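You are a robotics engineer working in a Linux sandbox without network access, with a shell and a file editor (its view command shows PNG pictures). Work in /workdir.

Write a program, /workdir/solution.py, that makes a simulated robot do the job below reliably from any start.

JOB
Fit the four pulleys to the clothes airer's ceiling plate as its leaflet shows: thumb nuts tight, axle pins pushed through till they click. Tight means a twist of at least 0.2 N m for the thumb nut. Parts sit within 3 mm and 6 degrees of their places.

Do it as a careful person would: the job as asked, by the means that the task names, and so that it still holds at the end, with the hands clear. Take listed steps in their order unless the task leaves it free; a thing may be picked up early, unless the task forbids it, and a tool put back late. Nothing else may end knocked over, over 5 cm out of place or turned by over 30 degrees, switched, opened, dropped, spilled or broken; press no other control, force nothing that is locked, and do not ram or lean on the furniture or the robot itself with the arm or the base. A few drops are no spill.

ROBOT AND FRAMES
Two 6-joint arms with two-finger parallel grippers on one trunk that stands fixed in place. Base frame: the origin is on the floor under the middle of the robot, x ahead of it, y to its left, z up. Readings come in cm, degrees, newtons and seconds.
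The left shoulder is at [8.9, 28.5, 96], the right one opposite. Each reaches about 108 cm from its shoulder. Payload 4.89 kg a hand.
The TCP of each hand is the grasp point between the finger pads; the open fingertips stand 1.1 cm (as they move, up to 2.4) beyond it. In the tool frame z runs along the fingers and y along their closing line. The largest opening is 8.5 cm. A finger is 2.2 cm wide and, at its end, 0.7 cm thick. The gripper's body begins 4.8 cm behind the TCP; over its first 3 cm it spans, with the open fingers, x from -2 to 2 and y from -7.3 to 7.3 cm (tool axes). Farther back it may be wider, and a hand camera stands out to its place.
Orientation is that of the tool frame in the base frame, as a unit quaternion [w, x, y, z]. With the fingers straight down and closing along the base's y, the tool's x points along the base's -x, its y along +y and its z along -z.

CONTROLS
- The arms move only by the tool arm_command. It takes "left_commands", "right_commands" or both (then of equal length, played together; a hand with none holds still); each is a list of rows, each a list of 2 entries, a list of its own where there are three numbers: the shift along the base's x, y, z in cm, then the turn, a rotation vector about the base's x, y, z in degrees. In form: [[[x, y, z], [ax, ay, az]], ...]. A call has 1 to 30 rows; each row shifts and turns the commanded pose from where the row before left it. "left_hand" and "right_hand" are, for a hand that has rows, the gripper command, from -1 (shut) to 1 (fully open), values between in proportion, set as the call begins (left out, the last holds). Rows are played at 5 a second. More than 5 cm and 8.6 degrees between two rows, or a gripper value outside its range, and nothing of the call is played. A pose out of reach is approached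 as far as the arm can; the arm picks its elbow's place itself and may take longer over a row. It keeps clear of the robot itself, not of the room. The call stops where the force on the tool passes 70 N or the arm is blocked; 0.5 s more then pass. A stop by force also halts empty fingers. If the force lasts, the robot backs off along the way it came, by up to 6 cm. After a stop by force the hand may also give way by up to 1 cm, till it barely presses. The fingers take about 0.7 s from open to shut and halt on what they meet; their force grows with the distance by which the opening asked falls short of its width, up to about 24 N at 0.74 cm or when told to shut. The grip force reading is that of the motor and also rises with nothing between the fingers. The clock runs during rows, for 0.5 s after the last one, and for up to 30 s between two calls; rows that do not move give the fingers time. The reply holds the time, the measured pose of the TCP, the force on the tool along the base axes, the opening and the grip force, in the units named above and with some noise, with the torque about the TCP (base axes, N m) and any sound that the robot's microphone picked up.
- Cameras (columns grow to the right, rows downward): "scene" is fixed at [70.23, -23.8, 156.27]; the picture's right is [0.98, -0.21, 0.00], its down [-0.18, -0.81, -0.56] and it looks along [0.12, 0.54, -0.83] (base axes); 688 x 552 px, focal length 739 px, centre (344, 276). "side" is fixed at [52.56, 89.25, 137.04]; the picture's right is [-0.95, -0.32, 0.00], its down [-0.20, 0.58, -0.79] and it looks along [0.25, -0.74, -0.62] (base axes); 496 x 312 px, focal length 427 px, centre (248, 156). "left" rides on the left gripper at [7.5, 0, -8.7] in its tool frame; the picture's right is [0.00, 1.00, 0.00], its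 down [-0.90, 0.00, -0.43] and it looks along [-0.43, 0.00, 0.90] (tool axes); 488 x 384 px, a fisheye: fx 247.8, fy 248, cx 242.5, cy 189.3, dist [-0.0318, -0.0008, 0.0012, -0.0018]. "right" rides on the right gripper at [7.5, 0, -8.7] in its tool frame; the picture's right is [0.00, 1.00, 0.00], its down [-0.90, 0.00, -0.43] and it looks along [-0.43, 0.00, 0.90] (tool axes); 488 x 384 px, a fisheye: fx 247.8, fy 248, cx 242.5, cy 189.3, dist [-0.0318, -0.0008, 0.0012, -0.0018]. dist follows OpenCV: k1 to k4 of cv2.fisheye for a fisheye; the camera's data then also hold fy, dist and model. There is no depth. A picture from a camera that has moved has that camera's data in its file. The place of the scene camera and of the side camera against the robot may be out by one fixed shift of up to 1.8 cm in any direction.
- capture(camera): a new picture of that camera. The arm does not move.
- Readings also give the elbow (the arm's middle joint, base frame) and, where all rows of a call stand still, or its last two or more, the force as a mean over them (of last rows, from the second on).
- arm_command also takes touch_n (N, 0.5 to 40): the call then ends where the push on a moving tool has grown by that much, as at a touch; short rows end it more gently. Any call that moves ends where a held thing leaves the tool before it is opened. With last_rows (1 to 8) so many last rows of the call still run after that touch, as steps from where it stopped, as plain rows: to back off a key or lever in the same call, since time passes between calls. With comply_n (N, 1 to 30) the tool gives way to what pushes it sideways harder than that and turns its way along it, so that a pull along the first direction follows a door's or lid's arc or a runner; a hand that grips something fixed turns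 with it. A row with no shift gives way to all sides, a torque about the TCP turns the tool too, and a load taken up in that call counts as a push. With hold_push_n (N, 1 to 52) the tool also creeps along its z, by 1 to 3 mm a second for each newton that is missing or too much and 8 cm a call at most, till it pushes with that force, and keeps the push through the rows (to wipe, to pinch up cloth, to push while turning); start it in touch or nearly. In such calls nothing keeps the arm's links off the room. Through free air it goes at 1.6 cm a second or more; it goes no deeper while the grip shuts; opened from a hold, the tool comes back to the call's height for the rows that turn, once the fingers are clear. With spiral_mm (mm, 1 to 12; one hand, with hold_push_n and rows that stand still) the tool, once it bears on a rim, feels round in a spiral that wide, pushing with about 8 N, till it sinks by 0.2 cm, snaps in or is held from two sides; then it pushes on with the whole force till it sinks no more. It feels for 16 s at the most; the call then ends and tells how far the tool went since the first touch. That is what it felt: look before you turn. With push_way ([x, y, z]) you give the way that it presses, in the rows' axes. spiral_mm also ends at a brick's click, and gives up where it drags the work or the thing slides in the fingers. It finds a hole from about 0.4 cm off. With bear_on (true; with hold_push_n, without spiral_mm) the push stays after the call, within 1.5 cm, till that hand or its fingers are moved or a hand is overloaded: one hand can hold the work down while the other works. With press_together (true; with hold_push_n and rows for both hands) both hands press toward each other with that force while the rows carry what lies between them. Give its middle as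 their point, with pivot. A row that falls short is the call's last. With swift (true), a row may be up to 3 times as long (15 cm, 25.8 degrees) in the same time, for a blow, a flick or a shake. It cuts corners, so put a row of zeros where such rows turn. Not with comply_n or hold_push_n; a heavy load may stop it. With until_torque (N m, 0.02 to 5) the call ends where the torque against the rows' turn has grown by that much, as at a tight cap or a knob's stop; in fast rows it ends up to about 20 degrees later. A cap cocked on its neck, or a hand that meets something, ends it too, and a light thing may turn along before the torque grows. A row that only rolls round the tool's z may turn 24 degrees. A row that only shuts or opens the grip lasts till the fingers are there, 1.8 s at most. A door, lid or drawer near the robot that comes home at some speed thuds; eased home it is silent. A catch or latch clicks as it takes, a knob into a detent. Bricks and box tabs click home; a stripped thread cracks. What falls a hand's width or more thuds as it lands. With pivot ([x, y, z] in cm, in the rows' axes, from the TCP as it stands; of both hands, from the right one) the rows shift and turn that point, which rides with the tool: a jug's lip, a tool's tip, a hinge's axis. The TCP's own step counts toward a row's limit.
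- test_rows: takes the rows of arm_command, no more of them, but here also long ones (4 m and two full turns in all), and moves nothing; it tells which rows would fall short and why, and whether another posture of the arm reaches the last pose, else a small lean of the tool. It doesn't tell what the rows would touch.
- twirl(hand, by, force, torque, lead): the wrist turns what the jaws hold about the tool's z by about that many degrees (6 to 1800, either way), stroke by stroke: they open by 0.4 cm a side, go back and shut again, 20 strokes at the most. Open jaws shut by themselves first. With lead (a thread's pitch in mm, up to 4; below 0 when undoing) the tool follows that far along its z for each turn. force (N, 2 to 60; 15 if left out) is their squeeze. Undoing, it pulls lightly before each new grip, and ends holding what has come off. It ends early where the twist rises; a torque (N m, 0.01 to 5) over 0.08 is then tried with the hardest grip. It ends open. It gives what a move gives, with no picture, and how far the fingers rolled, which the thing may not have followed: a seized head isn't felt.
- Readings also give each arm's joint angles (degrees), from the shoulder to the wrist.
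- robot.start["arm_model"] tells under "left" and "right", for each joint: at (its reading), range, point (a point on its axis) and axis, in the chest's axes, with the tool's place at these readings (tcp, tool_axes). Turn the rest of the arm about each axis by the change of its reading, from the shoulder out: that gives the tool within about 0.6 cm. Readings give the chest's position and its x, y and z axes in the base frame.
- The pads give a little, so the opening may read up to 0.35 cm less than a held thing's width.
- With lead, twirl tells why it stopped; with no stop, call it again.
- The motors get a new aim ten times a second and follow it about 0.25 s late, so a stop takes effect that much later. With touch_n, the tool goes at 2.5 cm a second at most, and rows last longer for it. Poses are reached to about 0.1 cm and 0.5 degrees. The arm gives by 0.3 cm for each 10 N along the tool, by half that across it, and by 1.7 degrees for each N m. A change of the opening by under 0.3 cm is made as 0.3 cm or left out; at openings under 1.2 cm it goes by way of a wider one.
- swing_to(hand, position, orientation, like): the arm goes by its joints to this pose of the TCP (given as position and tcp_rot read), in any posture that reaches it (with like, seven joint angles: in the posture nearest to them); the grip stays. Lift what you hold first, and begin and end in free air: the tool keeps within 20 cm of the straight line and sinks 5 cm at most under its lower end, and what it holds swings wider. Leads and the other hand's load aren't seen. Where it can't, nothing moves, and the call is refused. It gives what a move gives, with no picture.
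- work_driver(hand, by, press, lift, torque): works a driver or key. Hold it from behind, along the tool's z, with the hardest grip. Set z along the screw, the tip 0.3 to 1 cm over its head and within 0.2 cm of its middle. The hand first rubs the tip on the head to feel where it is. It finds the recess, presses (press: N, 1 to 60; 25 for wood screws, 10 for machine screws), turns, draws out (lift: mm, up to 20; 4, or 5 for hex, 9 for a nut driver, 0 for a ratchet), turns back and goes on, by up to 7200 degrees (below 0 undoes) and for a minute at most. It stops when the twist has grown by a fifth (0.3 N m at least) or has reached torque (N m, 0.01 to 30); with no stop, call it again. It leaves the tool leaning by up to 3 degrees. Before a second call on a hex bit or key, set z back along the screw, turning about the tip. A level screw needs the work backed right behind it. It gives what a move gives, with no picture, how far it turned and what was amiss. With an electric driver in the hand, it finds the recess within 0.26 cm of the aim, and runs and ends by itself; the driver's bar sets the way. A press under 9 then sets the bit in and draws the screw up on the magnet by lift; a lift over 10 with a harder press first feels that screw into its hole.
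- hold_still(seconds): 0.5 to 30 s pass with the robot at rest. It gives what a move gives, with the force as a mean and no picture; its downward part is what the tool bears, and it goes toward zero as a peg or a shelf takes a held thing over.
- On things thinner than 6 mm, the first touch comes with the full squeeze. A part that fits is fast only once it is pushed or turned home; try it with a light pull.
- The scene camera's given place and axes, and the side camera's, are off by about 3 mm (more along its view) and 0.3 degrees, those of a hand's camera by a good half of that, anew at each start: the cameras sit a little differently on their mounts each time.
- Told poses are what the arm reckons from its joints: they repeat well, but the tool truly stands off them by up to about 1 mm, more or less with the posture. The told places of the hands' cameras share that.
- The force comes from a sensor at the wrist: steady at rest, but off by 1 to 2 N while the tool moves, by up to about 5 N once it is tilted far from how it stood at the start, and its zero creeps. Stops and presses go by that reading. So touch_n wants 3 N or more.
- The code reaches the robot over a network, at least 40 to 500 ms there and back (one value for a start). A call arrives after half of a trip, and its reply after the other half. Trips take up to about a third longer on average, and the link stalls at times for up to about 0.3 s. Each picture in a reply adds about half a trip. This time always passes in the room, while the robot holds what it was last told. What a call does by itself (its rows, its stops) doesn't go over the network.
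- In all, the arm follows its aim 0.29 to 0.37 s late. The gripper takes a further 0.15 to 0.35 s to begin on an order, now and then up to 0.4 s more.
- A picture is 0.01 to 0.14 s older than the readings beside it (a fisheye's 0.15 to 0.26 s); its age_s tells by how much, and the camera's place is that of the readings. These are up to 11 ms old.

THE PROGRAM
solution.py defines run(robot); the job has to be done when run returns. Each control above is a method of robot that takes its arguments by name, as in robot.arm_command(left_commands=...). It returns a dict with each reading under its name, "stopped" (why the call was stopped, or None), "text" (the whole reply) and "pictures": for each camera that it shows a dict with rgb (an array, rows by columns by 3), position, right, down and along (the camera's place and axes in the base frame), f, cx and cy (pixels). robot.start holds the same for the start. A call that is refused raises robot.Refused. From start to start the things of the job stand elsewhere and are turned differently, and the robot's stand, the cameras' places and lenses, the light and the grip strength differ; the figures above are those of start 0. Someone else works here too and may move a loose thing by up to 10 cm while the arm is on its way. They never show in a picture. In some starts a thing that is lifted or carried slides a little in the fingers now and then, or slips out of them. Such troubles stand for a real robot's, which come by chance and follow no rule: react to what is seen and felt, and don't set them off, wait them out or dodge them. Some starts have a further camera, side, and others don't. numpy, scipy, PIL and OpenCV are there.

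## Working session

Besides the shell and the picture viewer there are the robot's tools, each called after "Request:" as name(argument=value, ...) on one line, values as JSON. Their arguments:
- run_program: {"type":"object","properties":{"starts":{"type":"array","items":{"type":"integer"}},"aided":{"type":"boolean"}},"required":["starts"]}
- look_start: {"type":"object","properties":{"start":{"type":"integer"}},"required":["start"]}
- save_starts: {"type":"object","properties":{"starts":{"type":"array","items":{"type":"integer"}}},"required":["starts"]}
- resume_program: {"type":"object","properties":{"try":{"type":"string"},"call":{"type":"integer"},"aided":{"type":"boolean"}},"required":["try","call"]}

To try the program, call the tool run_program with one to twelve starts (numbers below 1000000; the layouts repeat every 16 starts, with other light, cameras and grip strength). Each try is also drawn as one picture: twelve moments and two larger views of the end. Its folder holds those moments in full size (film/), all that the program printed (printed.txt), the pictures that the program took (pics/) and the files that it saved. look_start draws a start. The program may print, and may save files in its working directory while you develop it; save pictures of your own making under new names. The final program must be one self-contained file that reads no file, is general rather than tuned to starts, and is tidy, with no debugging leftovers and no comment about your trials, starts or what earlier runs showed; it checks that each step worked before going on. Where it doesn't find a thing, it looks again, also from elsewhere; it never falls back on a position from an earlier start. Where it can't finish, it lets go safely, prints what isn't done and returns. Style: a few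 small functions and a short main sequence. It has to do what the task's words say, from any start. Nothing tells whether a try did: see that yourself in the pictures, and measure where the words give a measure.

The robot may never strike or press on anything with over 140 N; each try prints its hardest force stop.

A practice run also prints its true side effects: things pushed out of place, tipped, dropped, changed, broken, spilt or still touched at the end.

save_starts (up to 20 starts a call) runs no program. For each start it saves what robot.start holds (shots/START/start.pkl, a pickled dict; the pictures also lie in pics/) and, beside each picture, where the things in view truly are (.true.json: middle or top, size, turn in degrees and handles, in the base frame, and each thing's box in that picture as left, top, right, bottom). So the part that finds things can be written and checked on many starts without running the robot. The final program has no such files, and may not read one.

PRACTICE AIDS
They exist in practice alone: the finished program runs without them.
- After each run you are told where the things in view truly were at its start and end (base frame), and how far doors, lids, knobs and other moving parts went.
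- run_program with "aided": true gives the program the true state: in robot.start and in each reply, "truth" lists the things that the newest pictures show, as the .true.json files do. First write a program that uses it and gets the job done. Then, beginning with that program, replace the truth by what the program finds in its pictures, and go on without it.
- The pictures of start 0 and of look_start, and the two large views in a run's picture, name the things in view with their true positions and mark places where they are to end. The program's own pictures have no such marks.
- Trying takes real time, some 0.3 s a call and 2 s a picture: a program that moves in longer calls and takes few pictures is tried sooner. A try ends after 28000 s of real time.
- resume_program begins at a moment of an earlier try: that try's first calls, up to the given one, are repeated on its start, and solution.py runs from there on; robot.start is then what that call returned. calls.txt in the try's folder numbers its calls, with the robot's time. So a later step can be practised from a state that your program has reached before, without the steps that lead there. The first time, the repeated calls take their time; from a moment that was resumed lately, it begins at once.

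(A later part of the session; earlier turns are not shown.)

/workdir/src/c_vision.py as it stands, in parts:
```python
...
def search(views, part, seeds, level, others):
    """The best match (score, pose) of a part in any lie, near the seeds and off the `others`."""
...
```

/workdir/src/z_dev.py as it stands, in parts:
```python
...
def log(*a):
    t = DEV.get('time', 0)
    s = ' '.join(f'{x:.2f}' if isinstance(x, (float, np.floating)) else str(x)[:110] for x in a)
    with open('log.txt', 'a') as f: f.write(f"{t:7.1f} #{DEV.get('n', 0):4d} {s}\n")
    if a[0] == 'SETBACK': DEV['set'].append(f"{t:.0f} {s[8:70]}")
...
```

```bash
cd /workdir; for s in 310 332; do echo == $s; sed -n '/STEP fit axle/,$p' runs/021_start$s/log.txt | grep -v "spot\|carry\|search" | cut -c1-150 | head -62; done
```

```text
== 310
  330.9 # 209 STEP fit axle pin 1
  332.8 # 211 plate [81.55 28.5  72.53] -3.64 1.00
  342.4 # 216 hold [-0.05 -0.04 -0.12] [0.4 0.4 1.3]
  347.5 # 220   hold [-0.06 -0.04 -0.13] [-1.  -0.9 36.8]
  351.1 # 222 plate [81.5  28.51 72.53] -3.71 0.95
  362.0 # 229 take axle pin [66.35 24.39 75.46] -6.95 [ 0. -0.  0.] [ 0.01 -0.03  0.01] [-0.2  0.1 -0.2]
  363.5 # 230   width 1.35 1.37
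  363.5 # 231    TRUE gripped axle pin [-0.12  0.11 -0.13] yaw 0.95 tilt 90 [72.8, 74.2]
  366.7 # 234 held axle pin [-0.02  0.06  0.  ] 0.79
  366.7 # 234    TRUE held axle pin [-0.16  0.06 -0.07] yaw 0.78 tilt 89 [75.0, 76.9]
  366.7 # 234 INJECT aim error [-0.01 -0.09 -0.18]
  367.9 # 235   pin 3.09 [0. 0. 0.] [-3.09 -0.07 -0.19]
  369.0 # 236   pin 2.94 [0.19 0.21 0.1 ] [-2.94 -0.09 -0.19]
  370.2 # 237   pin 2.62 [ 0.21 -0.19 -0.1 ] [-2.62 -0.11 -0.16]
  371.3 # 238   pin 2.56 [-5.75  0.63  1.8 ] [-2.56 -0.08 -0.09]
  372.4 # 239   pin 2.51 [-10.38   0.83   2.  ] [-2.51 -0.05 -0.12]
  373.5 # 240   pin 2.26 [-11.28   3.98   0.9 ] [-2.26  0.12 -0.1 ]
  374.9 # 241   pin 2.02 [-12.39   5.61   0.8 ] [-2.02  0.22 -0.12]
  376.2 # 242   pin 1.74 [-12.     5.84   0.5 ] [-1.74  0.35 -0.11]
  377.5 # 243   pin 1.55 [-11.33   6.28  -0.8 ] [-1.55  0.45 -0.11]
  378.9 # 244   pin 1.28 [-11.51   5.97  -0.7 ] [-1.28  0.58 -0.1 ]
  380.2 # 245   pin 1.00 [-11.92   6.04  -1.1 ] [-1.    0.71 -0.11]
  384.6 # 249    TRUE inserted axle pin [-1.28  0.53 -2.39] yaw 4.71 tilt 90 [71.8, 73.6]
  388.4 # 251 plate [83.42 28.77 72.53] -10.95 0.91
  393.7 # 254   squeeze 4.56 0.0 [-0.5  0.4  0.7]
  395.1 # 255   squeeze 4.08 0.0 [-1.1  1.1  3. ]
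  397.0 # 256   squeeze 1.71 31.7 [ 4.4 -3.9  9.3]
  398.3 # 257   squeeze 1.71 32.0 [ 4.4 -3.6  9.5]
  402.2 # 260    TRUE clicked axle pin [-3.12 -0.44 -2.39] yaw 9.95 tilt 90 [71.9, 73.5]
  402.2 # 260 SETBACK fit axle pin 1 the axle pin is missing from its place
  402.2 # 260 STEP fit axle pin 1
  434.2 # 276 move left [75.68 25.83 72.95] [-0.05  0.22  0.97] to [73.68 25.83 72.82] [0. 0. 1.] 34.05 [ 1.62 -2.39  0.  ]
  445.9 # 280 take axle pin [75.38 26.09 75.03] 0.18 [-7.14 -0.02  0.  ] [-0.03  0.02 -0.04] [-0.1  0.7  0. ]
  447.5 # 281   width 1.35 1.37
  447.5 # 282    TRUE gripped axle pin [-0.03  0.07 -0.17] yaw 1.18 tilt 90 [71.9, 73.5]
  451.5 # 284 INJECT drop axle pin [74.81 26.51 74.31]
  455.4 # 287 SETBACK fit axle pin 1 the part slipped out of the fingers (injected)
  455.4 # 287 STEP fit axle pin 1
  489.5 # 303 plate [83.04 28.74 72.53] -9.15 1.00
  499.0 # 308 hold [ 0.02 -0.01 -0.12] [-1.  -0.7  1. ]
  504.2 # 312   hold [-0.03 -0.05 -0.14] [-1.1  0.  36.2]
  507.6 # 314 plate [82.95 28.76 72.53] -9.19 0.93
  517.3 # 319 take axle pin [73.64 26.15 74.65] 33.61 [ 0. -0.  0.] [ 0.07 -0.04 -0.01] [-0.8  0.6  0. ]
  519.0 # 320   width 1.41 1.37
  519.0 # 321    TRUE gripped axle pin [-0.09  0.08 -0.12] yaw -0.61 tilt 89 [71.9, 73.5]
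  523.0 # 324 held axle pin [-0.05 -0.01  0.  ] 0.68
  523.0 # 324    TRUE held axle pin [-0.12  0.06 -0.1 ] yaw -0.84 tilt 90 [75.1, 76.8]
  523.0 # 324 INJECT aim error [-0.03 -0.18  0.09]
  526.5 # 327   pin 3.16 [0. 0. 0.] [-3.16 -0.16  0.05]
  527.6 # 328   pin 2.84 [ 0.15 -0.28 -0.5 ] [-2.84 -0.14  0.09]
  528.8 # 329   pin 2.61 [-1.41  0.58  0.  ] [-2.61 -0.15  0.08]
  529.9 # 330   pin 2.53 [-5.86  2.4   0.7 ] [-2.53 -0.07  0.07]
  531.0 # 331   pin 2.20 [-1.45  2.09 -1.  ] [-2.2  -0.04  0.11]
  532.2 # 332   pin 1.92 [-2.85  1.36 -0.4 ] [-1.92 -0.03  0.02]
  533.3 # 333   pin 1.70 [-4.43  1.11  0.7 ] [-1.7  -0.01  0.05]
  534.5 # 334   pin 1.43 [-2.54  1.31 -0.9 ] [-1.43 -0.02  0.04]
  535.6 # 335   pin 1.14 [-3.3   0.99 -2.5 ] [-1.14 -0.01  0.05]
  536.7 # 336   pin 0.99 [-6.57  0.56  0.2 ] [-0.99  0.01  0.05]
  537.8 # 337   pin 0.87 [-9.98 -0.3   1.1 ] [-0.87  0.01  0.06]
  541.6 # 341    TRUE inserted axle pin [-1.01  0.12 -0.09] yaw 0.19 tilt 90 [74.1, 75.8]
  545.4 # 343 plate [82.98 28.76 72.53] -9.28 0.97
  552.6 # 348   squeeze 4.56 0.4 [-0.2  0.6  1. ]
== 332
  375.0 # 235 STEP fit axle pin 1
  377.1 # 237 plate [75.12 21.28 72.36] 3.08 1.00
  387.0 # 242 hold [-0.02  0.02  0.13] [0.  0.4 0.9]
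  392.1 # 246   hold [0.01 0.04 0.1 ] [-1.2 -1.1 38.2]
  395.8 # 248 plate [75.2  21.24 72.36] 3.08 0.93
  407.2 # 255 take axle pin [61.51 20.15 75.29] 1.30 [ 0. -0.  0.] [ 0.05 -0.05  0.04] [ 0.  -0.2  0.4]
  409.0 # 256   width 1.35 1.37
  409.0 # 257    TRUE gripped axle pin [0.03 5.07 0.04] yaw -0.30 tilt 90 [72.8, 74.2]
  412.4 # 260 held axle pin [ 0.03 -0.02  0.  ] 0.53
  412.4 # 260    TRUE held axle pin [-5.31  8.58  0.44] yaw -2.13 tilt 90 [72.8, 74.2]
  412.4 # 260 INJECT aim error [-0.    0.02 -0.2 ]
  416.2 # 263   pin 3.14 [0. 0. 0.] [-3.14 -0.05 -0.26]
  417.4 # 264   pin 2.87 [ 0.27 -0.62 -0.6 ] [-2.87 -0.03 -0.25]
  418.5 # 265   pin 2.83 [-4.5   0.14  0.8 ] [-2.83 -0.04 -0.27]
  419.7 # 266   pin 2.74 [-11.42   1.72   1.4 ] [-2.74  0.   -0.27]
  420.9 # 267   pin 2.51 [-10.99   2.29   0.2 ] [-2.51  0.09 -0.28]
  422.1 # 268   pin 2.30 [-12.03   3.55  -0.1 ] [-2.3   0.17 -0.31]
  423.5 # 269   pin 1.94 [-9.21  2.    0.2 ] [-1.94  0.23 -0.25]
  424.6 # 270   pin 1.73 [-9.94  3.34 -0.2 ] [-1.73  0.32 -0.23]
  425.8 # 271   pin 1.53 [-11.02   3.7    0.  ] [-1.53  0.37 -0.24]
  427.2 # 272   pin 1.33 [-10.92   3.69  -1.1 ] [-1.33  0.5  -0.27]
  428.6 # 273   pin 1.11 [-11.08   2.5   -0.7 ] [-1.11  0.58 -0.32]
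  432.8 # 277    TRUE inserted axle pin [-9.24  8.2  -1.42] yaw -2.08 tilt 90 [72.8, 74.2]
  436.8 # 279 plate [77.28 21.71 72.36] -4.92 0.96
  442.2 # 282   squeeze 4.55 0.1 [-0.8 -0.1  0.2]
  443.6 # 283   squeeze 4.08 0.1 [-0.5 -0.1  0.4]
  445.6 # 284   squeeze 1.69 24.3 [ 6.4 -2.9  8.1]
  447.0 # 285   squeeze 1.69 25.1 [ 6.  -2.8  8.5]
  450.9 # 288    TRUE clicked axle pin [-11.8    5.86  -1.42] yaw 5.92 tilt 90 [72.8, 74.2]
  450.9 # 288 SETBACK fit axle pin 1 the axle pin is missing from its place
  450.9 # 288 STEP fit axle pin 1
  485.3 # 304 move left [69.99 18.18 72.72] [-0.03 -0.    1.  ] to [67.99 14.18 72.65] [0. 0. 1.] -49.92 [-1.32 -1.11  0.  ]
  499.3 # 309 take axle pin [69.7  18.12 74.56] 12.48 [-0.11 -0.02  0.  ] [ 0.04  0.   -0.03] [-0.7 -1.1  0.5]
  501.1 # 310   width 1.35 1.37
  501.1 # 311    TRUE gripped axle pin [-6.6   8.34  0.64] yaw -11.48 tilt 90 [72.8, 74.2]
  504.6 # 313 INJECT drop axle pin [70.84 17.13 78.05]
  508.7 # 316 SETBACK fit axle pin 1 the part slipped out of the fingers (injected)
  508.7 # 316 STEP fit axle pin 1
  536.1 # 330 move left [69.8  17.21 72.78] [-0.06  0.21  0.98] to [69.8  21.21 72.65] [0. 0. 1.] 85.08 [ 3.21 -0.28  0.  ]
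  548.1 # 333 take axle pin [69.53 17.53 74.85] -5.96 [-7.82  0.82  0.  ] [-0.01 -0.07 -0.02] [ 0.4 -0.4  0. ]
  549.7 # 334   width 1.35 1.37
  549.7 # 335    TRUE gripped axle pin [-8.94  7.14  1.28] yaw 7.40 tilt 90 [72.8, 74.2]
  595.8 # 355 plate [76.94 21.78 72.36] -3.78 1.00
  603.1 # 358 hold [ 0.05 -0.    0.11] [-0.6  0.3  1.4]
  608.2 # 362   hold [ 0.02 -0.03  0.09] [-2.6 -0.6 38.4]
  611.7 # 364 plate [76.99 21.72 72.36] -3.87 0.93
  623.1 # 369 take axle pin [69.74 20.94 74.48] 85.03 [ 0. -0.  0.] [ 0.01 -0.01  0.  ] [-0.4 -0.1  0.6]
  624.9 # 370   width 1.35 1.37
  624.9 # 371    TRUE gripped axle pin [2.   6.95 0.85] yaw -84.03 tilt 90 [72.8, 74.2]
  630.1 # 374 held axle pin [ 0.09 -0.05  0.  ] 0.79
  630.1 # 374    TRUE held axle pin [-7.49  6.59 -0.07] yaw 4.68 tilt 90 [72.8, 74.2]
  630.1 # 374 INJECT aim error [ 0.01  0.16 -0.12]
  631.6 # 375   pin 3.13 [0. 0. 0.] [-3.13  0.14 -0.12]
  632.8 # 376   pin 2.90 [ 0.33 -0.48 -0.3 ] [-2.9   0.14 -0.13]
  633.9 # 377   pin 2.72 [-3.41  0.07  1.5 ] [-2.72  0.12 -0.08]
  635.1 # 378   pin 2.41 [-1.06 -0.67  0.8 ] [-2.41  0.08 -0.08]
  636.3 # 379   pin 2.14 [-0.74 -2.46 -0.5 ] [-2.14  0.09 -0.02]
  637.5 # 380   pin 2.04 [-2.65 -2.28  0.7 ] [-2.04  0.05 -0.04]
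  638.7 # 381   pin 1.78 [-5.65 -0.98  0.7 ] [-1.78  0.06 -0.04]
  639.8 # 382   pin 1.51 [-2.41  0.04 -1.4 ] [-1.51  0.02 -0.03]
  641.0 # 383   pin 1.23 [-2.49 -0.17  0.6 ] [-1.23  0.04 -0.04]
  642.2 # 384   pin 1.10 [-7.1  -0.18  1.7 ] [-1.1   0.   -0.03]
```

```bash
cd /workdir; cat > dev/p1.py <<'E'
import glob,re,sys
for f in sorted(g for r in sys.argv[1:] for g in glob.glob(f'/workdir/runs/{r}_*/log.txt')):
    cur=[]
    for l in list(open(f))+['x']:
        m=re.search(r'#\s*\d+\s+pin (-?[\d.]+) \[\s*(-?[\d.]+)',l)
        if m and not (cur and float(m[1])>cur[-1][0]+0.3 and float(m[2])==0): cur.append((float(m[1]),-float(m[2]))); continue
        if cur and ('HEARD' not in l):
            if max([a for s,a in cur if s>1.25]+[0])>6 or cur[-1][0]>1.15: print(f.split('/')[-2],' '.join(f'{s:.1f}:{a:.0f}' for s,a in cur[1:]))
            cur=[(float(m[1]),0)] if m else []
E
python dev/p1.py 019 020 021; grep -c "STEP fit axle" runs/020_*/log.txt
```

```text
019_start232 3.0:0 2.7:0 2.6:8 2.1:0 1.9:2 1.8:4 1.4:2 1.2:4 1.1:8 1.0:12 0.8:13 0.4:6
020_start307 2.8:0 2.6:1 2.6:8 2.5:17
020_start307 2.9:-0 2.6:2 2.6:10 2.1:-0 2.0:4 1.8:4 1.4:2 1.1:4 1.0:8
020_start310 2.8:-0 2.6:-0 2.5:3 2.5:11 1.9:-0 1.8:3 1.6:4 1.2:2 1.0:4 0.9:7
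020_start314 2.9:0 2.6:0 2.5:3 2.5:11 2.3:12 1.7:1 1.6:4 1.3:4 0.9:2 0.7:4
020_start314 2.9:-1 2.6:-1 2.5:4 2.5:8 2.5:15
020_start315 2.9:-0 2.6:-0 2.6:5 2.5:12 1.9:-0 1.8:3 1.4:1 1.2:2 1.1:5 1.0:8
020_start318 2.8:0 2.6:2 2.4:5 2.4:10 1.8:-0 1.6:2 1.5:4 1.2:2 0.9:2 0.8:8
020_start318 2.9:0 2.7:3 2.6:7 2.6:12 2.0:2 1.7:4 1.5:2 1.2:3 1.1:6 0.9:10
021_start304 2.9:1 2.7:2 2.7:7 2.2:1 2.0:1 1.7:5 1.4:1 1.2:3 1.1:5 1.0:10
021_start309 2.9:0 2.8:1 2.6:5 2.4:9 1.9:0 1.7:1 1.5:4 1.2:2 1.0:2 0.8:6
021_start310 2.9:-0 2.6:-0 2.6:6 2.5:10 2.3:11 2.0:12 1.7:12 1.6:11 1.3:12 1.0:12
021_start315 2.9:0 2.7:4 2.6:6 2.1:1 1.9:2 1.7:4 1.4:2 1.1:2 1.0:6 0.8:9
021_start321 2.9:1 2.7:0 2.6:5 2.5:10 2.3:11 2.1:13
021_start321 2.9:1 2.7:0 2.3:0 2.3:6 2.2:11 2.0:12 1.7:12 1.5:10 1.2:11 1.0:11
021_start324 2.8:-0 2.7:4 2.6:8 2.1:1 1.9:4 1.6:3 1.4:3 1.2:5 1.1:9
021_start327 2.9:-0 2.7:2 2.6:6 2.5:9 1.9:1 1.7:2 1.5:4 1.2:2 0.9:3 0.8:5
021_start328 2.8:-0 2.6:2 2.5:7 2.1:1 1.8:1 1.6:4 1.3:2 1.1:2 0.9:6
021_start332 2.9:-0 2.8:4 2.7:11 2.5:11 2.3:12 1.9:9 1.7:10 1.5:11 1.3:11 1.1:11
021_start336 2.9:0 2.6:0 2.5:4 2.5:11 1.9:0 1.8:4 1.5:5 1.2:3 1.0:4 0.8:8
runs/020_start304/log.txt:5
runs/020_start305/log.txt:6
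runs/020_start306/log.txt:6
runs/020_start307/log.txt:5
runs/020_start309/log.txt:9
runs/020_start310/log.txt:4
runs/020_start313/log.txt:5
runs/020_start314/log.txt:5
runs/020_start315/log.txt:7
runs/020_start317/log.txt:6
runs/020_start318/log.txt:10
runs/020_start319/log.txt:4
```

```bash
cd /workdir; for s in 315 324; do echo == $s; sed -n '/STEP set yoke/,/STEP screw/p' runs/021_start$s/log.txt | grep -v "spot\|carry\|search" | cut -c1-150 | head -75; done
```

```text
== 315
   26.8 #  17 STEP set yoke 1
   41.5 #  21 take yoke [85.04 31.47 75.75] 0.27 [ 0. -0.  0.] [-0.02  0.03  0.07] [-0.8 -0.5  0.2]
   43.1 #  22   width 3.00 3.00
   43.1 #  23    TRUE gripped yoke [-0.02  0.02 -0.05] yaw -0.27 tilt 90 [72.0, 75.4]
   47.4 #  26 plate [77.23 27.14 72.45] 1.55 1.00
   47.4 #  26 held yoke [-0.01  0.09  0.  ] 1.00
   47.4 #  26    TRUE held yoke [-0.03  0.04 -0.03] yaw -0.30 tilt 90 [75.6, 79.0]
   47.4 #  26 INJECT aim error [ 0.13 -0.15  0.  ]
   51.8 #  29   lower [-0.    0.05  1.46] [-0.5  0.5  1.3] True
   52.9 #  30   lower [-0.01  0.05  1.45] [-1.2  0.1  2.6] False
   54.0 #  31   lower [-0.03  0.06  1.37] [-3.1  0.5  6. ] False
   55.1 #  32   lower [-0.07  0.06  1.32] [-0.6  1.4  4.3] False
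   56.1 #  33   lower [-0.1   0.04  1.32] [-1.   1.6  4.4] False
   60.3 #  36   lower [-0.03 -0.    1.42] [-0.1 -0.3  1.1] True
   61.4 #  37   lower [-0.04 -0.    1.4 ] [-1.8 -0.5  5.2] False
   62.4 #  38   lower [-0.04 -0.    1.4 ] [-1.5  0.   5.1] False
   63.5 #  39   lower [-0.05 -0.01  1.39] [0.4 0.7 4.1] False
   64.5 #  40   lower [-0.05  0.01  1.27] [-0.5  0.8  5.3] False
   70.1 #  44   lower [-0.   -0.    1.19] [-0.4 -0.2  1.7] True
   71.1 #  45   lower [-0.   -0.    1.18] [-0.4  0.   3.4] False
   72.2 #  46   lower [-0.02 -0.01  1.16] [-1.3  0.4  5.2] False
   73.2 #  47   lower [-0.12 -0.01  1.09] [ 0.8 -0.3  4.4] False
   74.3 #  48   lower [-0.13 -0.01  1.04] [-0.7  0.   5.3] False
   80.0 #  52   lower [ 0.04 -0.02  1.1 ] [0.3 0.1 1.8] True
   81.1 #  53   lower [ 0.04 -0.02  1.09] [-0.5  0.2  4.1] False
   82.1 #  54   lower [ 0.05 -0.03  1.08] [-0.6  0.   5.9] False
   83.2 #  55   lower [ 0.05 -0.03  1.08] [-0.3 -0.1  5.5] False
   84.3 #  56   lower [ 0.05 -0.03  1.07] [-0.4 -0.2  5.5] False
   90.2 #  60   lower [0.01 0.03 1.  ] [ 0.2 -0.1  1.7] True
   91.2 #  61   lower [0.01 0.01 0.99] [0.9 0.4 5. ] False
   92.3 #  62   lower [0.01 0.01 0.99] [-1.4 -0.4  5.9] False
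   93.4 #  63   lower [0.01 0.01 0.99] [-1.5  0.2  5.1] False
   94.4 #  64   lower [-0.01 -0.    0.96] [1.1 0.7 5. ] False
  100.2 #  68   lower [ 0.06 -0.    0.99] [0.3 0.2 1.7] True
  101.3 #  69   lower [ 0.06 -0.    0.98] [-0.8 -0.3  3.3] False
  102.3 #  70   lower [ 0.05 -0.    0.94] [-1.3  0.1  5.4] False
  103.4 #  71   lower [-0.   -0.03  0.9 ] [1.1 0.1 4.8] False
  104.5 #  72   lower [-0.   -0.03  0.87] [-1.1 -0.1  5.5] False
  110.6 #  76   lower [0.05 0.03 0.84] [-0.2 -0.2 -0.3] True
  111.6 #  77   lower [0.04 0.03 0.84] [-1.6 -0.2  3.9] False
  112.7 #  78   lower [0.01 0.03 0.78] [-0.2  0.5  5.1] False
  113.8 #  79   lower [0.02 0.03 0.79] [-1.7 -0.6  4.6] False
  114.8 #  80   lower [0.01 0.02 0.73] [-0.6  0.5  4.6] False
  114.8 #  80 SETBACK set yoke 1 the yoke did not go down into its place
  114.8 #  80 STEP set yoke 1
  168.7 # 104 take yoke [85.11 31.51 75.75] 0.54 [ 0. -0.  0.] [-0.02 -0.04 -0.05] [-0.2 -0.4  0.4]
  171.0 # 105   width 3.00 3.00
  171.0 # 106    TRUE gripped yoke [ 0.01  0.04 -0.05] yaw 0.46 tilt 90 [72.0, 75.4]
  175.3 # 109 plate [77.21 27.12 72.45] 1.56 1.00
  175.3 # 109 held yoke [0.01 0.06 0.  ] 1.00
  175.3 # 109    TRUE held yoke [-0.04  0.02  0.  ] yaw 0.43 tilt 90 [75.4, 78.9]
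  175.3 # 109 INJECT aim error [-0.15 -0.13  0.  ]
  179.7 # 111   lower [0.04 0.08 0.  ] [0.1 0.4 2.7] False
  182.8 # 114 plate [77.22 27.1  72.45] 1.72 1.00
  182.8 # 114 placed yoke [-0.08 -0.04  0.  ] 0.76
  182.8 # 114    TRUE placed yoke [-0.12 -0.1  -0.05] yaw 0.28 tilt 90 [72.4, 75.8]
  182.8 # 114 STEP screw thumb nut 1 on
== 324
   26.4 #  17 STEP set yoke 1
   42.8 #  21 take yoke [89.19  2.61 75.71] 19.50 [ 1.67 -4.71  0.  ] [-0.01 -0.05  0.  ] [-0.3  0.4  1. ]
   44.5 #  22   width 3.00 3.00
   44.5 #  23    TRUE gripped yoke [-0.08 -0.02 -0.01] yaw 0.50 tilt 90 [72.0, 75.4]
   48.4 #  26 plate [80.01 17.71 72.41] 3.92 1.00
   48.4 #  26 held yoke [-0.04  0.01  0.  ] 0.95
   48.4 #  26    TRUE held yoke [-0.14  0.04 -0.02] yaw -0.15 tilt 90 [75.5, 78.9]
   48.4 #  26 INJECT aim error [0.15 0.13 0.  ]
   51.5 #  28   lower [-0.   -0.04  1.46] [0.4 0.8 1.8] True
   52.5 #  29   lower [-0.   -0.04  1.45] [-0.3  0.8  3.5] False
   53.5 #  30   lower [-0.   -0.01  1.43] [-1.1 -0.6  5. ] False
   54.5 #  31   lower [ 0.01 -0.02  1.42] [-1.3  0.7  5.1] False
   55.5 #  32   lower [-0.02 -0.04  1.35] [0.  0.8 5.4] False
   59.6 #  35   lower [0.01 0.05 1.37] [-0.6  0.9  1.3] True
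   60.6 #  36   lower [0.01 0.04 1.36] [-1.   1.   3.5] False
   61.6 #  37   lower [-0.01  0.05  1.33] [0.5 0.7 5. ] False
   62.5 #  38   lower [-0.02  0.05  1.27] [-2.4  1.3  6.5] False
   63.5 #  39   lower [-0.05  0.09  1.23] [-0.1 -0.8  4.8] False
   68.9 #  43   lower [ 0.08 -0.01  1.25] [-0.4 -0.8  1.4] True
   69.9 #  44   lower [ 0.09 -0.01  1.25] [-1.5 -0.2  5.2] False
   70.9 #  45   lower [ 0.07 -0.01  1.22] [ 0.8 -0.2  4.2] False
   71.9 #  46   lower [ 0.06 -0.01  1.22] [ 0.7 -0.7  4.1] False
   72.8 #  47   lower [ 0.01 -0.03  1.04] [-2.  -0.3  4.1] False
   77.1 #  50   lower [0.01 0.01 0.98] [-0.2  0.   0.8] True
   78.1 #  51   lower [0.02 0.01 0.95] [-0.5  0.1  2.6] False
   79.1 #  52   lower [ 0.01 -0.    0.93] [-1.3  0.7  5. ] False
   80.1 #  53   lower [ 0.02 -0.    0.93] [-1.5  0.5  5.1] False
   81.1 #  54   lower [-0.02 -0.01  0.81] [0.4 0.1 5.1] False
   86.9 #  58   lower [ 0.06 -0.02  0.76] [0.5 0.7 2.3] True
   87.9 #  59   lower [ 0.05 -0.02  0.75] [0.1 0.8 3.9] False
   88.9 #  60   lower [ 0.05 -0.02  0.72] [-0.3  0.7  5.7] False
   89.9 #  61   lower [ 0.05 -0.02  0.71] [-0.2  0.7  5.5] False
   91.1 #  62   lower [0.03 0.04 0.7 ] [ 0.3 -0.6  4.5] False
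   96.8 #  66   lower [ 0.01 -0.04  0.69] [-0.9 -0.4  1.8] True
   97.8 #  67   lower [ 0.01 -0.04  0.68] [-1.7 -0.4  3.5] False
   98.8 #  68   lower [-0.   -0.04  0.64] [-1.9  0.1  5. ] False
   99.7 #  69   lower [-0.03 -0.03  0.6 ] [-0.3  0.3  4.9] False
  100.7 #  70   lower [-0.04 -0.03  0.6 ] [-0.8 -0.3  4.9] False
  106.4 #  74   lower [-0.01  0.04  0.63] [-1.4  0.2  1.5] True
  107.3 #  75   lower [-0.02  0.04  0.62] [-1.7  0.1  3.2] False
  108.4 #  76   lower [-0.06  0.04  0.56] [-0.4  0.1  4.2] False
  109.4 #  77   lower [-0.09  0.03  0.47] [-1.9  0.4  4.6] False
  110.4 #  78   lower [-0.1   0.03  0.44] [-2.2  0.6  5.2] False
  110.4 #  78 SETBACK set yoke 1 the yoke did not go down into its place
  110.4 #  78 STEP set yoke 1
  163.0 # 102 take yoke [89.41  2.7  75.71] 19.04 [ 1.63 -4.73  0.  ] [0.04 0.02 0.01] [ 0.1 -0.2  0.2]
  164.8 # 103   width 3.00 3.00
  164.8 # 104    TRUE gripped yoke [-0.1  -0.02 -0.01] yaw -0.04 tilt 90 [72.0, 75.4]
  168.7 # 107 plate [80.   17.73 72.41] 3.85 0.96
  168.7 # 107 held yoke [0.02 0.05 0.  ] 0.97
  168.7 # 107    TRUE held yoke [-0.02  0.03 -0.  ] yaw 0.20 tilt 90 [75.5, 78.9]
  168.7 # 107 INJECT aim error [-0.19 -0.07  0.  ]
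  171.8 # 109   lower [ 0.   -0.05  1.41] [-0.5  0.2 -0.3] True
  172.7 # 110   lower [ 0.03 -0.03  1.21] [ 0.1  0.8 -0.3] False
  173.7 # 111   lower [ 0.05 -0.01  0.91] [ 0.5  0.1 -0.1] False
  174.7 # 112   lower [ 0.06 -0.02  0.72] [ 0.5 -0.3  0.2] False
  175.7 # 113   lower [ 0.06 -0.03  0.5 ] [-0.2  0.2  0.3] False
  176.6 # 114   lower [ 0.07 -0.01  0.25] [-0.1  1.2  0.9] False
  177.6 # 115   lower [0.09 0.02 0.11] [0.1 0.4 0.6] False
  180.6 # 118 plate [79.95 17.69 72.41] 3.76 1.00
  180.6 # 118 placed yoke [-0.11 -0.02  0.  ] 0.88
  180.6 # 118    TRUE placed yoke [-0.18 -0.02 -0.01] yaw 0.24 tilt 90 [72.4, 75.8]
  180.6 # 118 STEP screw thumb nut 1 on
```

```bash
cd /workdir; for f in runs/021_*/log.txt; do echo == $f; sed -n '/STEP tighten/,/STEP free/p' $f | grep -v "plate\|hold\|pinch\|keys\|STEP" | cut -c14-330 | grep -v "^ *$" | grep -v "^ *time" | sed 's/  */ /g'; done | head -150
```

```text
== runs/021_start304/log.txt
 TORQUE plain 21.7 [ 0. -0.02 1. 0.1 0.14 0.1 0.04]
 TRUE twisted thumb nut [-0.18 -0.07 -0.6 ] yaw 174.00 tilt 0 [72.7, 74.1]
 TORQUE steps 22.1 [0.01 0.01 0.03 0.09 0.22 0.25 0.23 0.19 0.12 0.1 ]
 TRUE twisted thumb nut [-0.18 -0.07 -0.6 ] yaw 173.00 tilt 0 [72.7, 74.1]
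 TORQUE fast 21.6 [ 0.02 -0.02 0.13 0.06 0.07]
 TRUE twisted thumb nut [-0.18 -0.07 -0.6 ] yaw 173.00 tilt 0 [72.7, 74.1]
 fingers rolled: 8.0 
 strokes: 2 
 stopped: the twist at the wrist rose to the torque asked for 
 TORQUE twirl 0.0 [ 0.01 -0.01]
 TRUE twisted thumb nut [-0.08 -0.07 -0.6 ] yaw 173.00 tilt 0 [72.7, 74.1]
== runs/021_start309/log.txt
 TORQUE plain 25.9 [-0.01 0.02 1. 0.06 0.15 0.13 0.12]
 TRUE twisted thumb nut [-0.05 -0.03 -0.63] yaw -157.00 tilt 0 [72.7, 74.1]
 TORQUE steps 25.6 [ 0. -0.03 -0.01 0.11 0.21 0.23 0.2 0.15 0.11 0.08]
 TRUE twisted thumb nut [-0.15 -0.03 -0.63] yaw -158.00 tilt 0 [72.7, 74.1]
 TORQUE fast 25.7 [ 0. -0.07 0.06 -0.03 -0.05]
 TRUE twisted thumb nut [-0.05 -0.03 -0.63] yaw -158.00 tilt 0 [72.7, 74.1]
 fingers rolled: 8.0 
 strokes: 2 
 stopped: the twist at the wrist rose to the torque asked for 
 TORQUE twirl 0.0 [-0.01 -0.03]
 TRUE twisted thumb nut [-0.05 -0.03 -0.63] yaw -158.00 tilt 0 [72.7, 74.1]
== runs/021_start310/log.txt
 TORQUE plain 31.6 [ 0.01 -0.01 0. -0.16 0.31 0.14 0.13]
 TRUE twisted thumb nut [-0.09 0.08 -0.73] yaw 34.00 tilt 0 [72.7, 74.1]
 TORQUE steps 31.4 [0.01 0.1 0.29 0.24 0.15 0.15 0.11 0.24 0.14 0.09]
 TRUE twisted thumb nut [-0.09 0.08 -0.73] yaw 34.00 tilt 0 [72.7, 74.1]
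 TORQUE fast 31.8 [0.02 0.1 0.38 0.26 0.16]
 TRUE twisted thumb nut [-0.09 0.08 -0.73] yaw 33.00 tilt 0 [72.7, 74.1]
 fingers rolled: 0.0 
 strokes: 2 
 stopped: the twist at the wrist rose to the torque asked for 
 TORQUE twirl 0.0 [0.01 0.05]
 TRUE twisted thumb nut [-0.09 0.08 -0.73] yaw 33.00 tilt 0 [72.7, 74.1]
== runs/021_start315/log.txt
 TORQUE plain 26.0 [ 0. 0.01 0. -0.08 0.13 0.14 0. ]
 TRUE twisted thumb nut [-0.12 -0.08 -0.65] yaw 21.00 tilt 0 [72.7, 74.1]
 TORQUE steps 25.8 [-0.01 -0.04 0.1 0.07 0.19 0.3 0.29 0.22 0.2 0.11]
 TRUE twisted thumb nut [-0.02 -0.09 -0.65] yaw 20.00 tilt 0 [72.7, 74.1]
 TORQUE fast 25.8 [ 0.01 -0.01 0.17 0.05 0.02]
 TRUE twisted thumb nut [-0.12 -0.08 -0.65] yaw 20.00 tilt 0 [72.7, 74.1]
 fingers rolled: 0.0 
 strokes: 2 
 stopped: the twist at the wrist rose to the torque asked for 
 TORQUE twirl 0.1 [ 0.01 -0.02]
 TRUE twisted thumb nut [-0.02 -0.09 -0.65] yaw 20.00 tilt 0 [72.7, 74.1]
== runs/021_start321/log.txt
 TORQUE plain 42.6 [-0.02 -0.02 0. -0.25 0.13 0.04 0.03]
 TRUE twisted thumb nut [-0.02 0. -0.56] yaw 125.00 tilt 0 [72.7, 74.1]
 TORQUE steps 42.8 [-0.02 -0.01 0.3 0.34 0.27 0.25 0.17 0.11 0.05 0.02]
 TRUE twisted thumb nut [-0.02 0. -0.56] yaw 119.00 tilt 0 [72.7, 74.1]
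 TORQUE fast 42.6 [ 0. 0.03 -0.01 0. -0.03]
 TRUE twisted thumb nut [-0.02 0. -0.56] yaw 111.00 tilt 0 [72.7, 74.1]
 fingers rolled: 0.0 
 strokes: 2 
 stopped: the twist at the wrist rose to the torque asked for 
 TORQUE twirl 0.1 [-0.01 -0.07]
 TRUE twisted thumb nut [-0.02 0. -0.56] yaw 111.00 tilt 0 [72.7, 74.1]
== runs/021_start322/log.txt
 TORQUE plain 43.0 [ 0.01 0.01 0. -0.08 0.44 0.21 0.16]
 TRUE twisted thumb nut [-0.09 -0.06 -0.58] yaw -72.00 tilt 0 [72.7, 74.1]
 TORQUE steps 42.3 [ 0. -0.01 0.19 0.08 0.18 0.41 0.5 0.48 0.23 0.18]
 TRUE twisted thumb nut [ 0.01 -0.06 -0.58] yaw -76.00 tilt 0 [72.7, 74.1]
 TORQUE fast 43.2 [ 0. -0.02 0.39 0.18 0.08]
 TRUE twisted thumb nut [ 0.01 0.04 -0.58] yaw -77.00 tilt 0 [72.7, 74.1]
 fingers rolled: 0.0 
 strokes: 2 
 stopped: the twist at the wrist rose to the torque asked for 
 TORQUE twirl 0.1 [0.01 0.03]
 TRUE twisted thumb nut [-0.09 0.04 -0.58] yaw -77.00 tilt 0 [72.7, 74.1]
== runs/021_start323/log.txt
 TORQUE plain 21.3 [0.04 0.04 1. 0.1 0.29 0.05 0.07]
 TRUE twisted thumb nut [-0.04 -0.06 -0.63] yaw -37.00 tilt 0 [72.7, 74.1]
 TORQUE steps 22.2 [0.02 0.02 0.04 0.22 0.27 0.26 0.24 0.17 0.11 0.07]
 TRUE twisted thumb nut [-0.04 -0.06 -0.63] yaw -39.00 tilt 0 [72.7, 74.1]
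 TORQUE fast 22.1 [ 0.02 -0.01 0.13 0.08 0.04]
 TRUE twisted thumb nut [-0.04 -0.06 -0.63] yaw -39.00 tilt 0 [72.7, 74.1]
 fingers rolled: 1.0 
 strokes: 2 
 stopped: the twist at the wrist rose to the torque asked for 
 TORQUE twirl 0.0 [ 0.03 -0.01]
 TRUE twisted thumb nut [-0.04 -0.06 -0.63] yaw -40.00 tilt 0 [72.7, 74.1]
== runs/021_start324/log.txt
 TORQUE plain 23.3 [0.01 0.06 1. 0.25 0.25 0.14 0.11]
 TRUE twisted thumb nut [-0.21 -0.02 -0.61] yaw -86.00 tilt 0 [72.7, 74.1]
 TORQUE steps 23.3 [ 0.01 -0.01 0.3 0.25 0.2 0.17 0.15 0.11 0.06 0.04]
 TRUE twisted thumb nut [-0.21 -0.02 -0.61] yaw -87.00 tilt 0 [72.7, 74.1]
 TORQUE fast 22.8 [0.03 0.01 0.18 0.12 0.09]
 TRUE twisted thumb nut [-0.21 -0.02 -0.61] yaw -87.00 tilt 0 [72.7, 74.1]
 fingers rolled: 0.0 
 strokes: 2 
 stopped: the twist at the wrist rose to the torque asked for 
 TORQUE twirl 0.0 [0.03 0. ]
 TRUE twisted thumb nut [-0.21 -0.02 -0.61] yaw -87.00 tilt 0 [72.7, 74.1]
== runs/021_start327/log.txt
 TORQUE plain 32.2 [ 0.01 -0.02 0. -0.12 0.29 0.18 0.13]
 TRUE twisted thumb nut [-0.13 -0.01 -0.63] yaw -4.00 tilt 0 [72.7, 74.1]
 TORQUE steps 31.2 [ 0.02 -0.03 0.04 0.11 0.27 0.35 0.15 0.24 0.14 0.04]
 TRUE twisted thumb nut [-0.03 -0.02 -0.63] yaw -5.00 tilt 0 [72.7, 74.1]
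 TORQUE fast 31.4 [ 0.01 0.01 0.06 0.01 -0.02]
 TRUE twisted thumb nut [-0.03 -0.02 -0.63] yaw -5.00 tilt 0 [72.7, 74.1]
 fingers rolled: 8.0 
 strokes: 2 
 stopped: the twist at the wrist rose to the torque asked for 
 TORQUE twirl 0.1 [ 0.02 -0.01]
 TRUE twisted thumb nut [-0.03 -0.02 -0.63] yaw -5.00 tilt 0 [72.7, 74.1]
== runs/021_start328/log.txt
 TORQUE plain 22.7 [ 0. -0.04 0. -0.07 0.13 0.09 0.08]
 TRUE twisted thumb nut [-0.09 -0.04 -0.68] yaw 142.00 tilt 0 [72.7, 74.1]
 TORQUE steps 22.8 [ 0.01 -0.04 0.07 0.14 0.26 0.25 0.22 0.18 0.09 0.07]
 TRUE twisted thumb nut [-0.09 -0.04 -0.68] yaw 141.00 tilt 0 [72.7, 74.1]
 TORQUE fast 22.7 [ 0.01 0. 0.1 0.05 -0.01]
 TRUE twisted thumb nut [-0.09 -0.04 -0.68] yaw 140.00 tilt 0 [72.7, 74.1]
 fingers rolled: 7.0 
 strokes: 2 
 stopped: the twist at the wrist rose to the torque asked for 
 TORQUE twirl 0.1 [ 0.01 -0.02]
 TRUE twisted thumb nut [-0.09 -0.04 -0.68] yaw 140.00 tilt 0 [72.7, 74.1]
== runs/021_start332/log.txt
 TORQUE plain 24.6 [0.01 0.04 1. 0.22 0.17 0.08 0.08]
 TRUE twisted thumb nut [-0.09 0.13 -0.56] yaw -176.00 tilt 0 [72.7, 74.1]
 TORQUE steps 24.8 [ 0.01 0.06 0.27 0.19 0.18 0.13 0.09 0.02 0. -0.01]
 TRUE twisted thumb nut [-0.09 0.13 -0.56] yaw -176.00 tilt 0 [72.7, 74.1]
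 TORQUE fast 24.7 [0. 0.01 0.17 0.1 0.05]
 TRUE twisted thumb nut [-0.09 0.13 -0.56] yaw -177.00 tilt 0 [72.7, 74.1]
 fingers rolled: 0.0 
 strokes: 2 
 stopped: the twist at the wrist rose to the torque asked for 
 TORQUE twirl 0.1 [-0.01 0.01]
 TRUE twisted thumb nut [-0.09 0.13 -0.56] yaw -177.00 tilt 0 [72.7, 74.1]
== runs/021_start336/log.txt
 TORQUE plain 22.8 [ 0.01 -0.03 0. -0.11 0.12 0.11 0.09]
 TRUE twisted thumb nut [-0.14 -0.15 -0.49] yaw 172.00 tilt 0 [72.7, 74.1]
 TORQUE steps 23.1 [ 0. -0.02 0.12 0.09 0.14 0.3 0.27 0.24 0.15 0.09]
 TRUE twisted thumb nut [-0.04 -0.16 -0.49] yaw 171.00 tilt 0 [72.7, 74.1]
 TORQUE fast 23.0 [ 0.01 -0.01 0.17 0.09 0.06]
 TRUE twisted thumb nut [-0.04 -0.16 -0.49] yaw 170.00 tilt 0 [72.7, 74.1]
 fingers rolled: 0.0 
 strokes: 2 
 stopped: the twist at the wrist rose to the torque asked for 
 TORQUE twirl 0.0 [0.02 0. ]
 TRUE twisted thumb nut [-0.04 -0.16 -0.49] yaw 170.00 tilt 0 [72.7, 74.1]
```

```bash
cd /workdir; sed -n '/STEP tighten/,/STEP fit/p' runs/021_start321/log.txt | grep -v "keys" | cut -c1-170 | grep -v "^.\{14\} *$" | head -40; grep -h "plate \[" runs/020_start3{05,06,13,17}/log.txt | awk '{print $1,$(NF-1)}' | awk 'NR%4==0' | tr '\n' ';' | cut -c1-1500; grep -h "grasp\|twist " runs/020_start31[0-9]/log.txt | cut -c14-100 | head -40
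```

```text
  178.5 # 103 STEP tighten thumb nut 1
  183.8 # 105 plate [81.75 18.23 72.36] -4.69 1.00
  190.8 # 108 hold [-0.01 -0.02  0.02] [-0.3 -0.2  0.7]
  195.7 # 112   hold [-0.06 -0.04 -0.  ] [-1.8 -1.  37.8]
  198.7 # 114 plate [81.78 18.18 72.36] -4.71 1.00
  205.2 # 119   pinch [83.74 14.38 75.29] [-1.2  0.1  1.8] 2.6
  210.6 # 124 TORQUE plain 42.6 [-0.02 -0.02  0.   -0.25  0.13  0.04  0.03]
  213.3 # 127    TRUE twisted thumb nut [-0.02  0.   -0.56] yaw 125.00 tilt 0 [72.7, 74.1]
  219.4 # 130   pinch [83.76 14.4  75.32] [ 0.9 -0.8  0.1] 2.6
  227.4 # 139 TORQUE steps 42.8 [-0.02 -0.01  0.3   0.34  0.27  0.25  0.17  0.11  0.05  0.02]
  230.6 # 142    TRUE twisted thumb nut [-0.02  0.   -0.56] yaw 119.00 tilt 0 [72.7, 74.1]
  235.5 # 145   pinch [83.79 14.4  75.28] [-3.5 -0.3  0.3] 2.53
  240.2 # 149 TORQUE fast 42.6 [ 0.    0.03 -0.01  0.   -0.03]
  243.8 # 152    TRUE twisted thumb nut [-0.02  0.   -0.56] yaw 111.00 tilt 0 [72.7, 74.1]
  249.0 # 155   pinch [83.79 14.34 75.31] [-2.6 -0.3  1.3] 2.55
  249.9 # 156       time: 263.1  
  249.9 # 156       fingers rolled: 0.0  
  249.9 # 156       strokes: 2  
  249.9 # 156       stopped: the twist at the wrist rose to the torque asked for  
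  249.9 # 156 TORQUE twirl 0.1 [-0.01 -0.07]
  265.4 # 159    TRUE twisted thumb nut [-0.02  0.   -0.56] yaw 111.00 tilt 0 [72.7, 74.1]
  265.4 # 159 STEP free the plate
  273.7 # 163 STEP set wheel 1
  276.8 # 165   spot wheel [77.2  46.73 74.36] 0.43 1.44
  282.8 # 169 take wheel [77.2  46.73 76.06] 0.43 [ 0. -0.  0.] [-0.03  0.03  0.04] [-0.1 -0.2  0.8]
  284.4 # 170   width 3.73 3.69
  284.4 # 171    TRUE gripped wheel [ 0.   -0.05  0.04] yaw 0.57 tilt 90 [72.5, 76.2]
  285.8 # 172 carry 0 0 0 0 0 0 0 0 0 0 0 0 0 0 0 0 0 0
  289.1 # 173 INJECT drop wheel [78.51 26.11 78.07]
  293.0 # 176 SETBACK set wheel 1 the part slipped out of the fingers (injected)
  293.0 # 176 STEP set wheel 1
  304.7 # 184 search wheel [78.54 26.05 81.11] 8 3 1.14 [78.22 23.79 74.24] [ 0.08 -0.16  0.98]
  318.4 # 190 search wheel [78.22 23.79 74.24] 2.50 3 1.14 [78.21 23.78 74.25] [ 0.07 -0.14  0.99]
  318.4 # 190 move left [78.21 23.79 74.26] [ 0.07 -0.14  0.99] to [72.21 15.79 73.81] [0. 0. 1.] 85.29 [-3.84  0.32  0.  ]
  328.1 # 193 take wheel [78.24 24.01 75.94] -8.28 [-7.69  1.12  0.  ] [-0.04 -0.03 -0.05] [ 0.3 -0.6  0.1]
  330.3 # 194   width 3.80 3.69
  330.3 # 195    TRUE gripped wheel [ 0.   -0.08  0.03] yaw 5.76 tilt 92 [71.9, 76.7]
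  331.6 # 196 carry 0 0 0 0 0 0 0 0 0 0 0 0 0
  351.9 # 207 search wheel [72.21 15.79 73.8 ] 8 3 1.22 [71.87 15.74 74.03] [-0.05 -0.77 -0.64]
  364.7 # 213 search wheel [71.87 15.74 74.03] 2.50 3 1.23 [71.86 15.71 74.03] [0.04 0.54 0.84]
81.1 -5.02;133.1 -4.94;274.4 -4.90;514.0 -4.68;641.4 -4.69;799.8 -4.82;909.3 -5.78;969.9 -5.93;1059.5 -6.12;1172.1 -6.09;1316.4 -6.04;93.6 0.85;141.7 0.77;184.2 0.79;316.6 0.49;441.9 0.56;671.5 0.68;736.5 -0.18;1071.9 -0.40;1122.4 0.01;1223.9 -0.26;1341.2 -0.61;1460.1 -0.56;1550.8 -0.53;66.9 10.42;118.4 10.58;220.5 10.42;342.9 10.22;572.6 10.11;701.3 10.37;790.5 9.33;840.0 9.25;878.1 9.33;982.9 9.25;1079.4 9.26;57.0 -0.22;107.4 -0.21;161.9 -0.10;288.0 -0.11;527.7 -0.04;662.9 -0.02;755.1 0.06;808.6 0.11;936.2 0.22;1022.0 -0.35;1149.1 -0.07;1277.6 -0.06;
   twist 0.32 True -27.32 [0.  0.3 2. ] 31.6
   twist 0.32 True -20.74 [ 0.5  0.3 -0.7] 31.9
   twist 0.32 False -29.62 [-1.2  0.1 -0.3] 32.0
   twist 0.30 True -1.65 [-0.9  0.4  0.4] 32.0
   twist 0.32 False -29.68 [-2.7  0.9 -0.3] 31.6
   twist 0.30 True -10.87 [ 1.4 -0.2 -0.4] 31.4
   twist 0.32 True -7.71 [-4.1 -1.9  3. ] 39.3
   twist 0.32 True -9.78 [1.4 0.1 0.5] 39.9
   twist 0.32 True -18.77 [-2.1  0.9  3.6] 39.9
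   twist 0.32 True -19.50 [-0.5 -0.1  0.6] 39.6
   twist 0.32 True -11.47 [-4.2 -0.1  3. ] 41.4
   twist 0.32 True -14.34 [ 0.6 -0.5 -1.1] 41.9
   twist 0.32 False -29.78 [-1.7 -0.1 -0.2] 41.7
   twist 0.30 True -3.22 [ 0.7 -0.1  1.1] 41.8
   twist 0.32 True -18.64 [ 0.9 -1.1 -0.7] 41.5
   twist 0.32 True -14.48 [-1.2 -0.3 -0.4] 25.9
   twist 0.32 False -29.90 [-0.1  0.3 -0.6] 25.7
   twist 0.30 True -6.67 [ 0.3  0.3 -0.5] 25.4
   twist 0.32 False -29.75 [ 1.3 -0.2 -0.5] 25.7
   twist 0.30 True -8.08 [ 1.4 -0.4 -0.5] 25.9
   twist 0.32 False -30.19 [ 0.2  2.5 -5.4] 26.3
   twist 0.30 True -12.97 [-0.1  0.1  0.4] 26.3
   twist 0.32 True -27.07 [-2.6 -0.9 -0.1] 35.9
   twist 0.32 True -14.46 [-0.6  0.  -0.3] 35.8
   twist 0.32 True -15.79 [-0.7  0.  -0.9] 35.9
   twist 0.32 True -19.04 [-1.1  0.6 -0.3] 35.6
   twist 0.32 False -29.15 [ 3.6 -0.2  0.9] 43.8
   twist 0.30 True -2.33 [-4.8 -0.5  3.2] 43.6
   twist 0.32 True -13.18 [ 0.5 -0.2  0.1] 43.8
   twist 0.32 False -29.72 [-0.2  0.2  0.1] 43.7
   twist 0.30 True -4.21 [-3.  -0.3  5.2] 44.0
   twist 0.32 True -19.01 [ 0.2 -0.1  2.2] 43.6
   twist 0.32 True -7.75 [-3.  -1.2  4.4] 41.9
   twist 0.32 True -13.19 [0.3 0.6 0.9] 41.9
   twist 0.32 True -16.57 [ 1.6 -0.2  0.1] 41.5
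   twist 0.32 True -20.63 [-1.4  0.7  0.6] 41.6
```

```bash
cd /workdir; ls runs/020_start305/pics | head -20; ls runs/020_start305/pics/*_left.png | wc -l; head -30 runs/020_start305/calls.txt | cut -c1-120; cat dev/t4.py | head -40
```

```text
000_left.json
000_left.png
000_right.json
000_right.png
000_scene.json
000_scene.png
000_side.json
000_side.png
003_left.json
003_left.png
006_left.json
006_left.png
008_left.json
008_left.png
011_left.json
011_left.png
013_left.json
013_left.png
016_left.json
016_left.png
127
1 2.4 s arm_command
2 4.5 s arm_command
3 4.8 s capture
4 6.9 s arm_command
5 7.2 s capture
6 9.5 s arm_command
7 9.8 s capture
8 12.1 s arm_command
9 12.3 s capture
10 16.4 s arm_command
11 16.7 s capture
12 20.2 s arm_command
13 20.5 s capture
14 24.0 s arm_command
15 24.3 s capture
16 27.4 s arm_command
17 27.7 s capture
18 33.7 s arm_command
19 34.0 s capture
20 35.6 s arm_command
21 37.8 s arm_command
22 39.5 s arm_command
23 39.8 s capture
24 41.5 s arm_command
25 43.9 s arm_command
26 44.2 s capture
27 45.7 s arm_command
28 47.0 s arm_command
29 48.4 s arm_command
30 51.1 s arm_command
from off import *
import collections
def plate_views(run):
    calls=[l.split() for l in open(f'/workdir/runs/{run}/calls.txt')]
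    caps=[int(c[0]) for c in calls if len(c)>3 and c[3]=='capture']; nums=pic_numbers(run); step=''; L=open(f'/workdir/runs/{run}/log.txt').readlines()
    for i,l in enumerate(L):
        if 'STEP' in l: step=l.split('STEP ')[1].strip()
        if ' plate [' in l:
            n=int(l.split('#')[1].split()[0]); v=[float(x) for x in re.findall(r'-?\d+\.\d*',l.split('plate')[1])]
            nxt=L[i+1].split('#')[1].split()[1]; tr=L[i+2] if nxt in('held','placed') else ''
            yield step,nxt,n,picture(run,nums[caps.index(n)+len(nums)-len(caps)]),v,tr
if __name__=='__main__':
  R=collections.defaultdict(list)
  for r in sorted(glob.glob('/workdir/runs/020_*')):
    run=os.path.basename(r); plate,mount=calib(run); prev=plate
    for step,nxt,n,p,v,tr in plate_views(run):
        logged=frame([v[0],v[1],plate[2,3]],turn(v[3]*Z))
        num=[int(x) for x in step.split() if x.isdigit()]; st=STATIONS[num[0]-1]*np.sign(plate[1,1]); S=[-2.25,st,0]
        view=View(p,0,mount); pose,q=refine([view],plate_outline,logged,[0.5,0.5,0,0,0,2])
        d=at(inv(logged)@pose,S)-S
        t=[float(x) for x in re.findall(r'-?\d+\.\d*',tr.split('[')[1])][:2] if 'TRUE placed' in tr else [np.nan]*2
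        R[re.sub(r' \d.*','',step),nxt].append([*d[:2],q,v[2]-plate[2,3],v[4],*t,int(run[-3:]),num[0]])
  for k,V in R.items():
    V=np.array(V); print(k,len(V),'d mean',V[:,:2].mean(0),'sd',V[:,:2].std(0),'q min',np.sort(V[:,2])[:3],'was',np.sort(V[:,4])[:3],'dz',V[:,3].mean().round(2),V[:,3].std().round(2))
    if k[1]=='placed':
        V=V[abs(V[:,5])<.4]; print('    true err old',V[:,5:7].mean(0),V[:,5:7].std(0),'new',(V[:,5:7]-V[:,:2]).mean(0),(V[:,5:7]-V[:,:2]).std(0))
  pickle.dump(dict(R),open('/tmp/t4.pkl','wb'))
```

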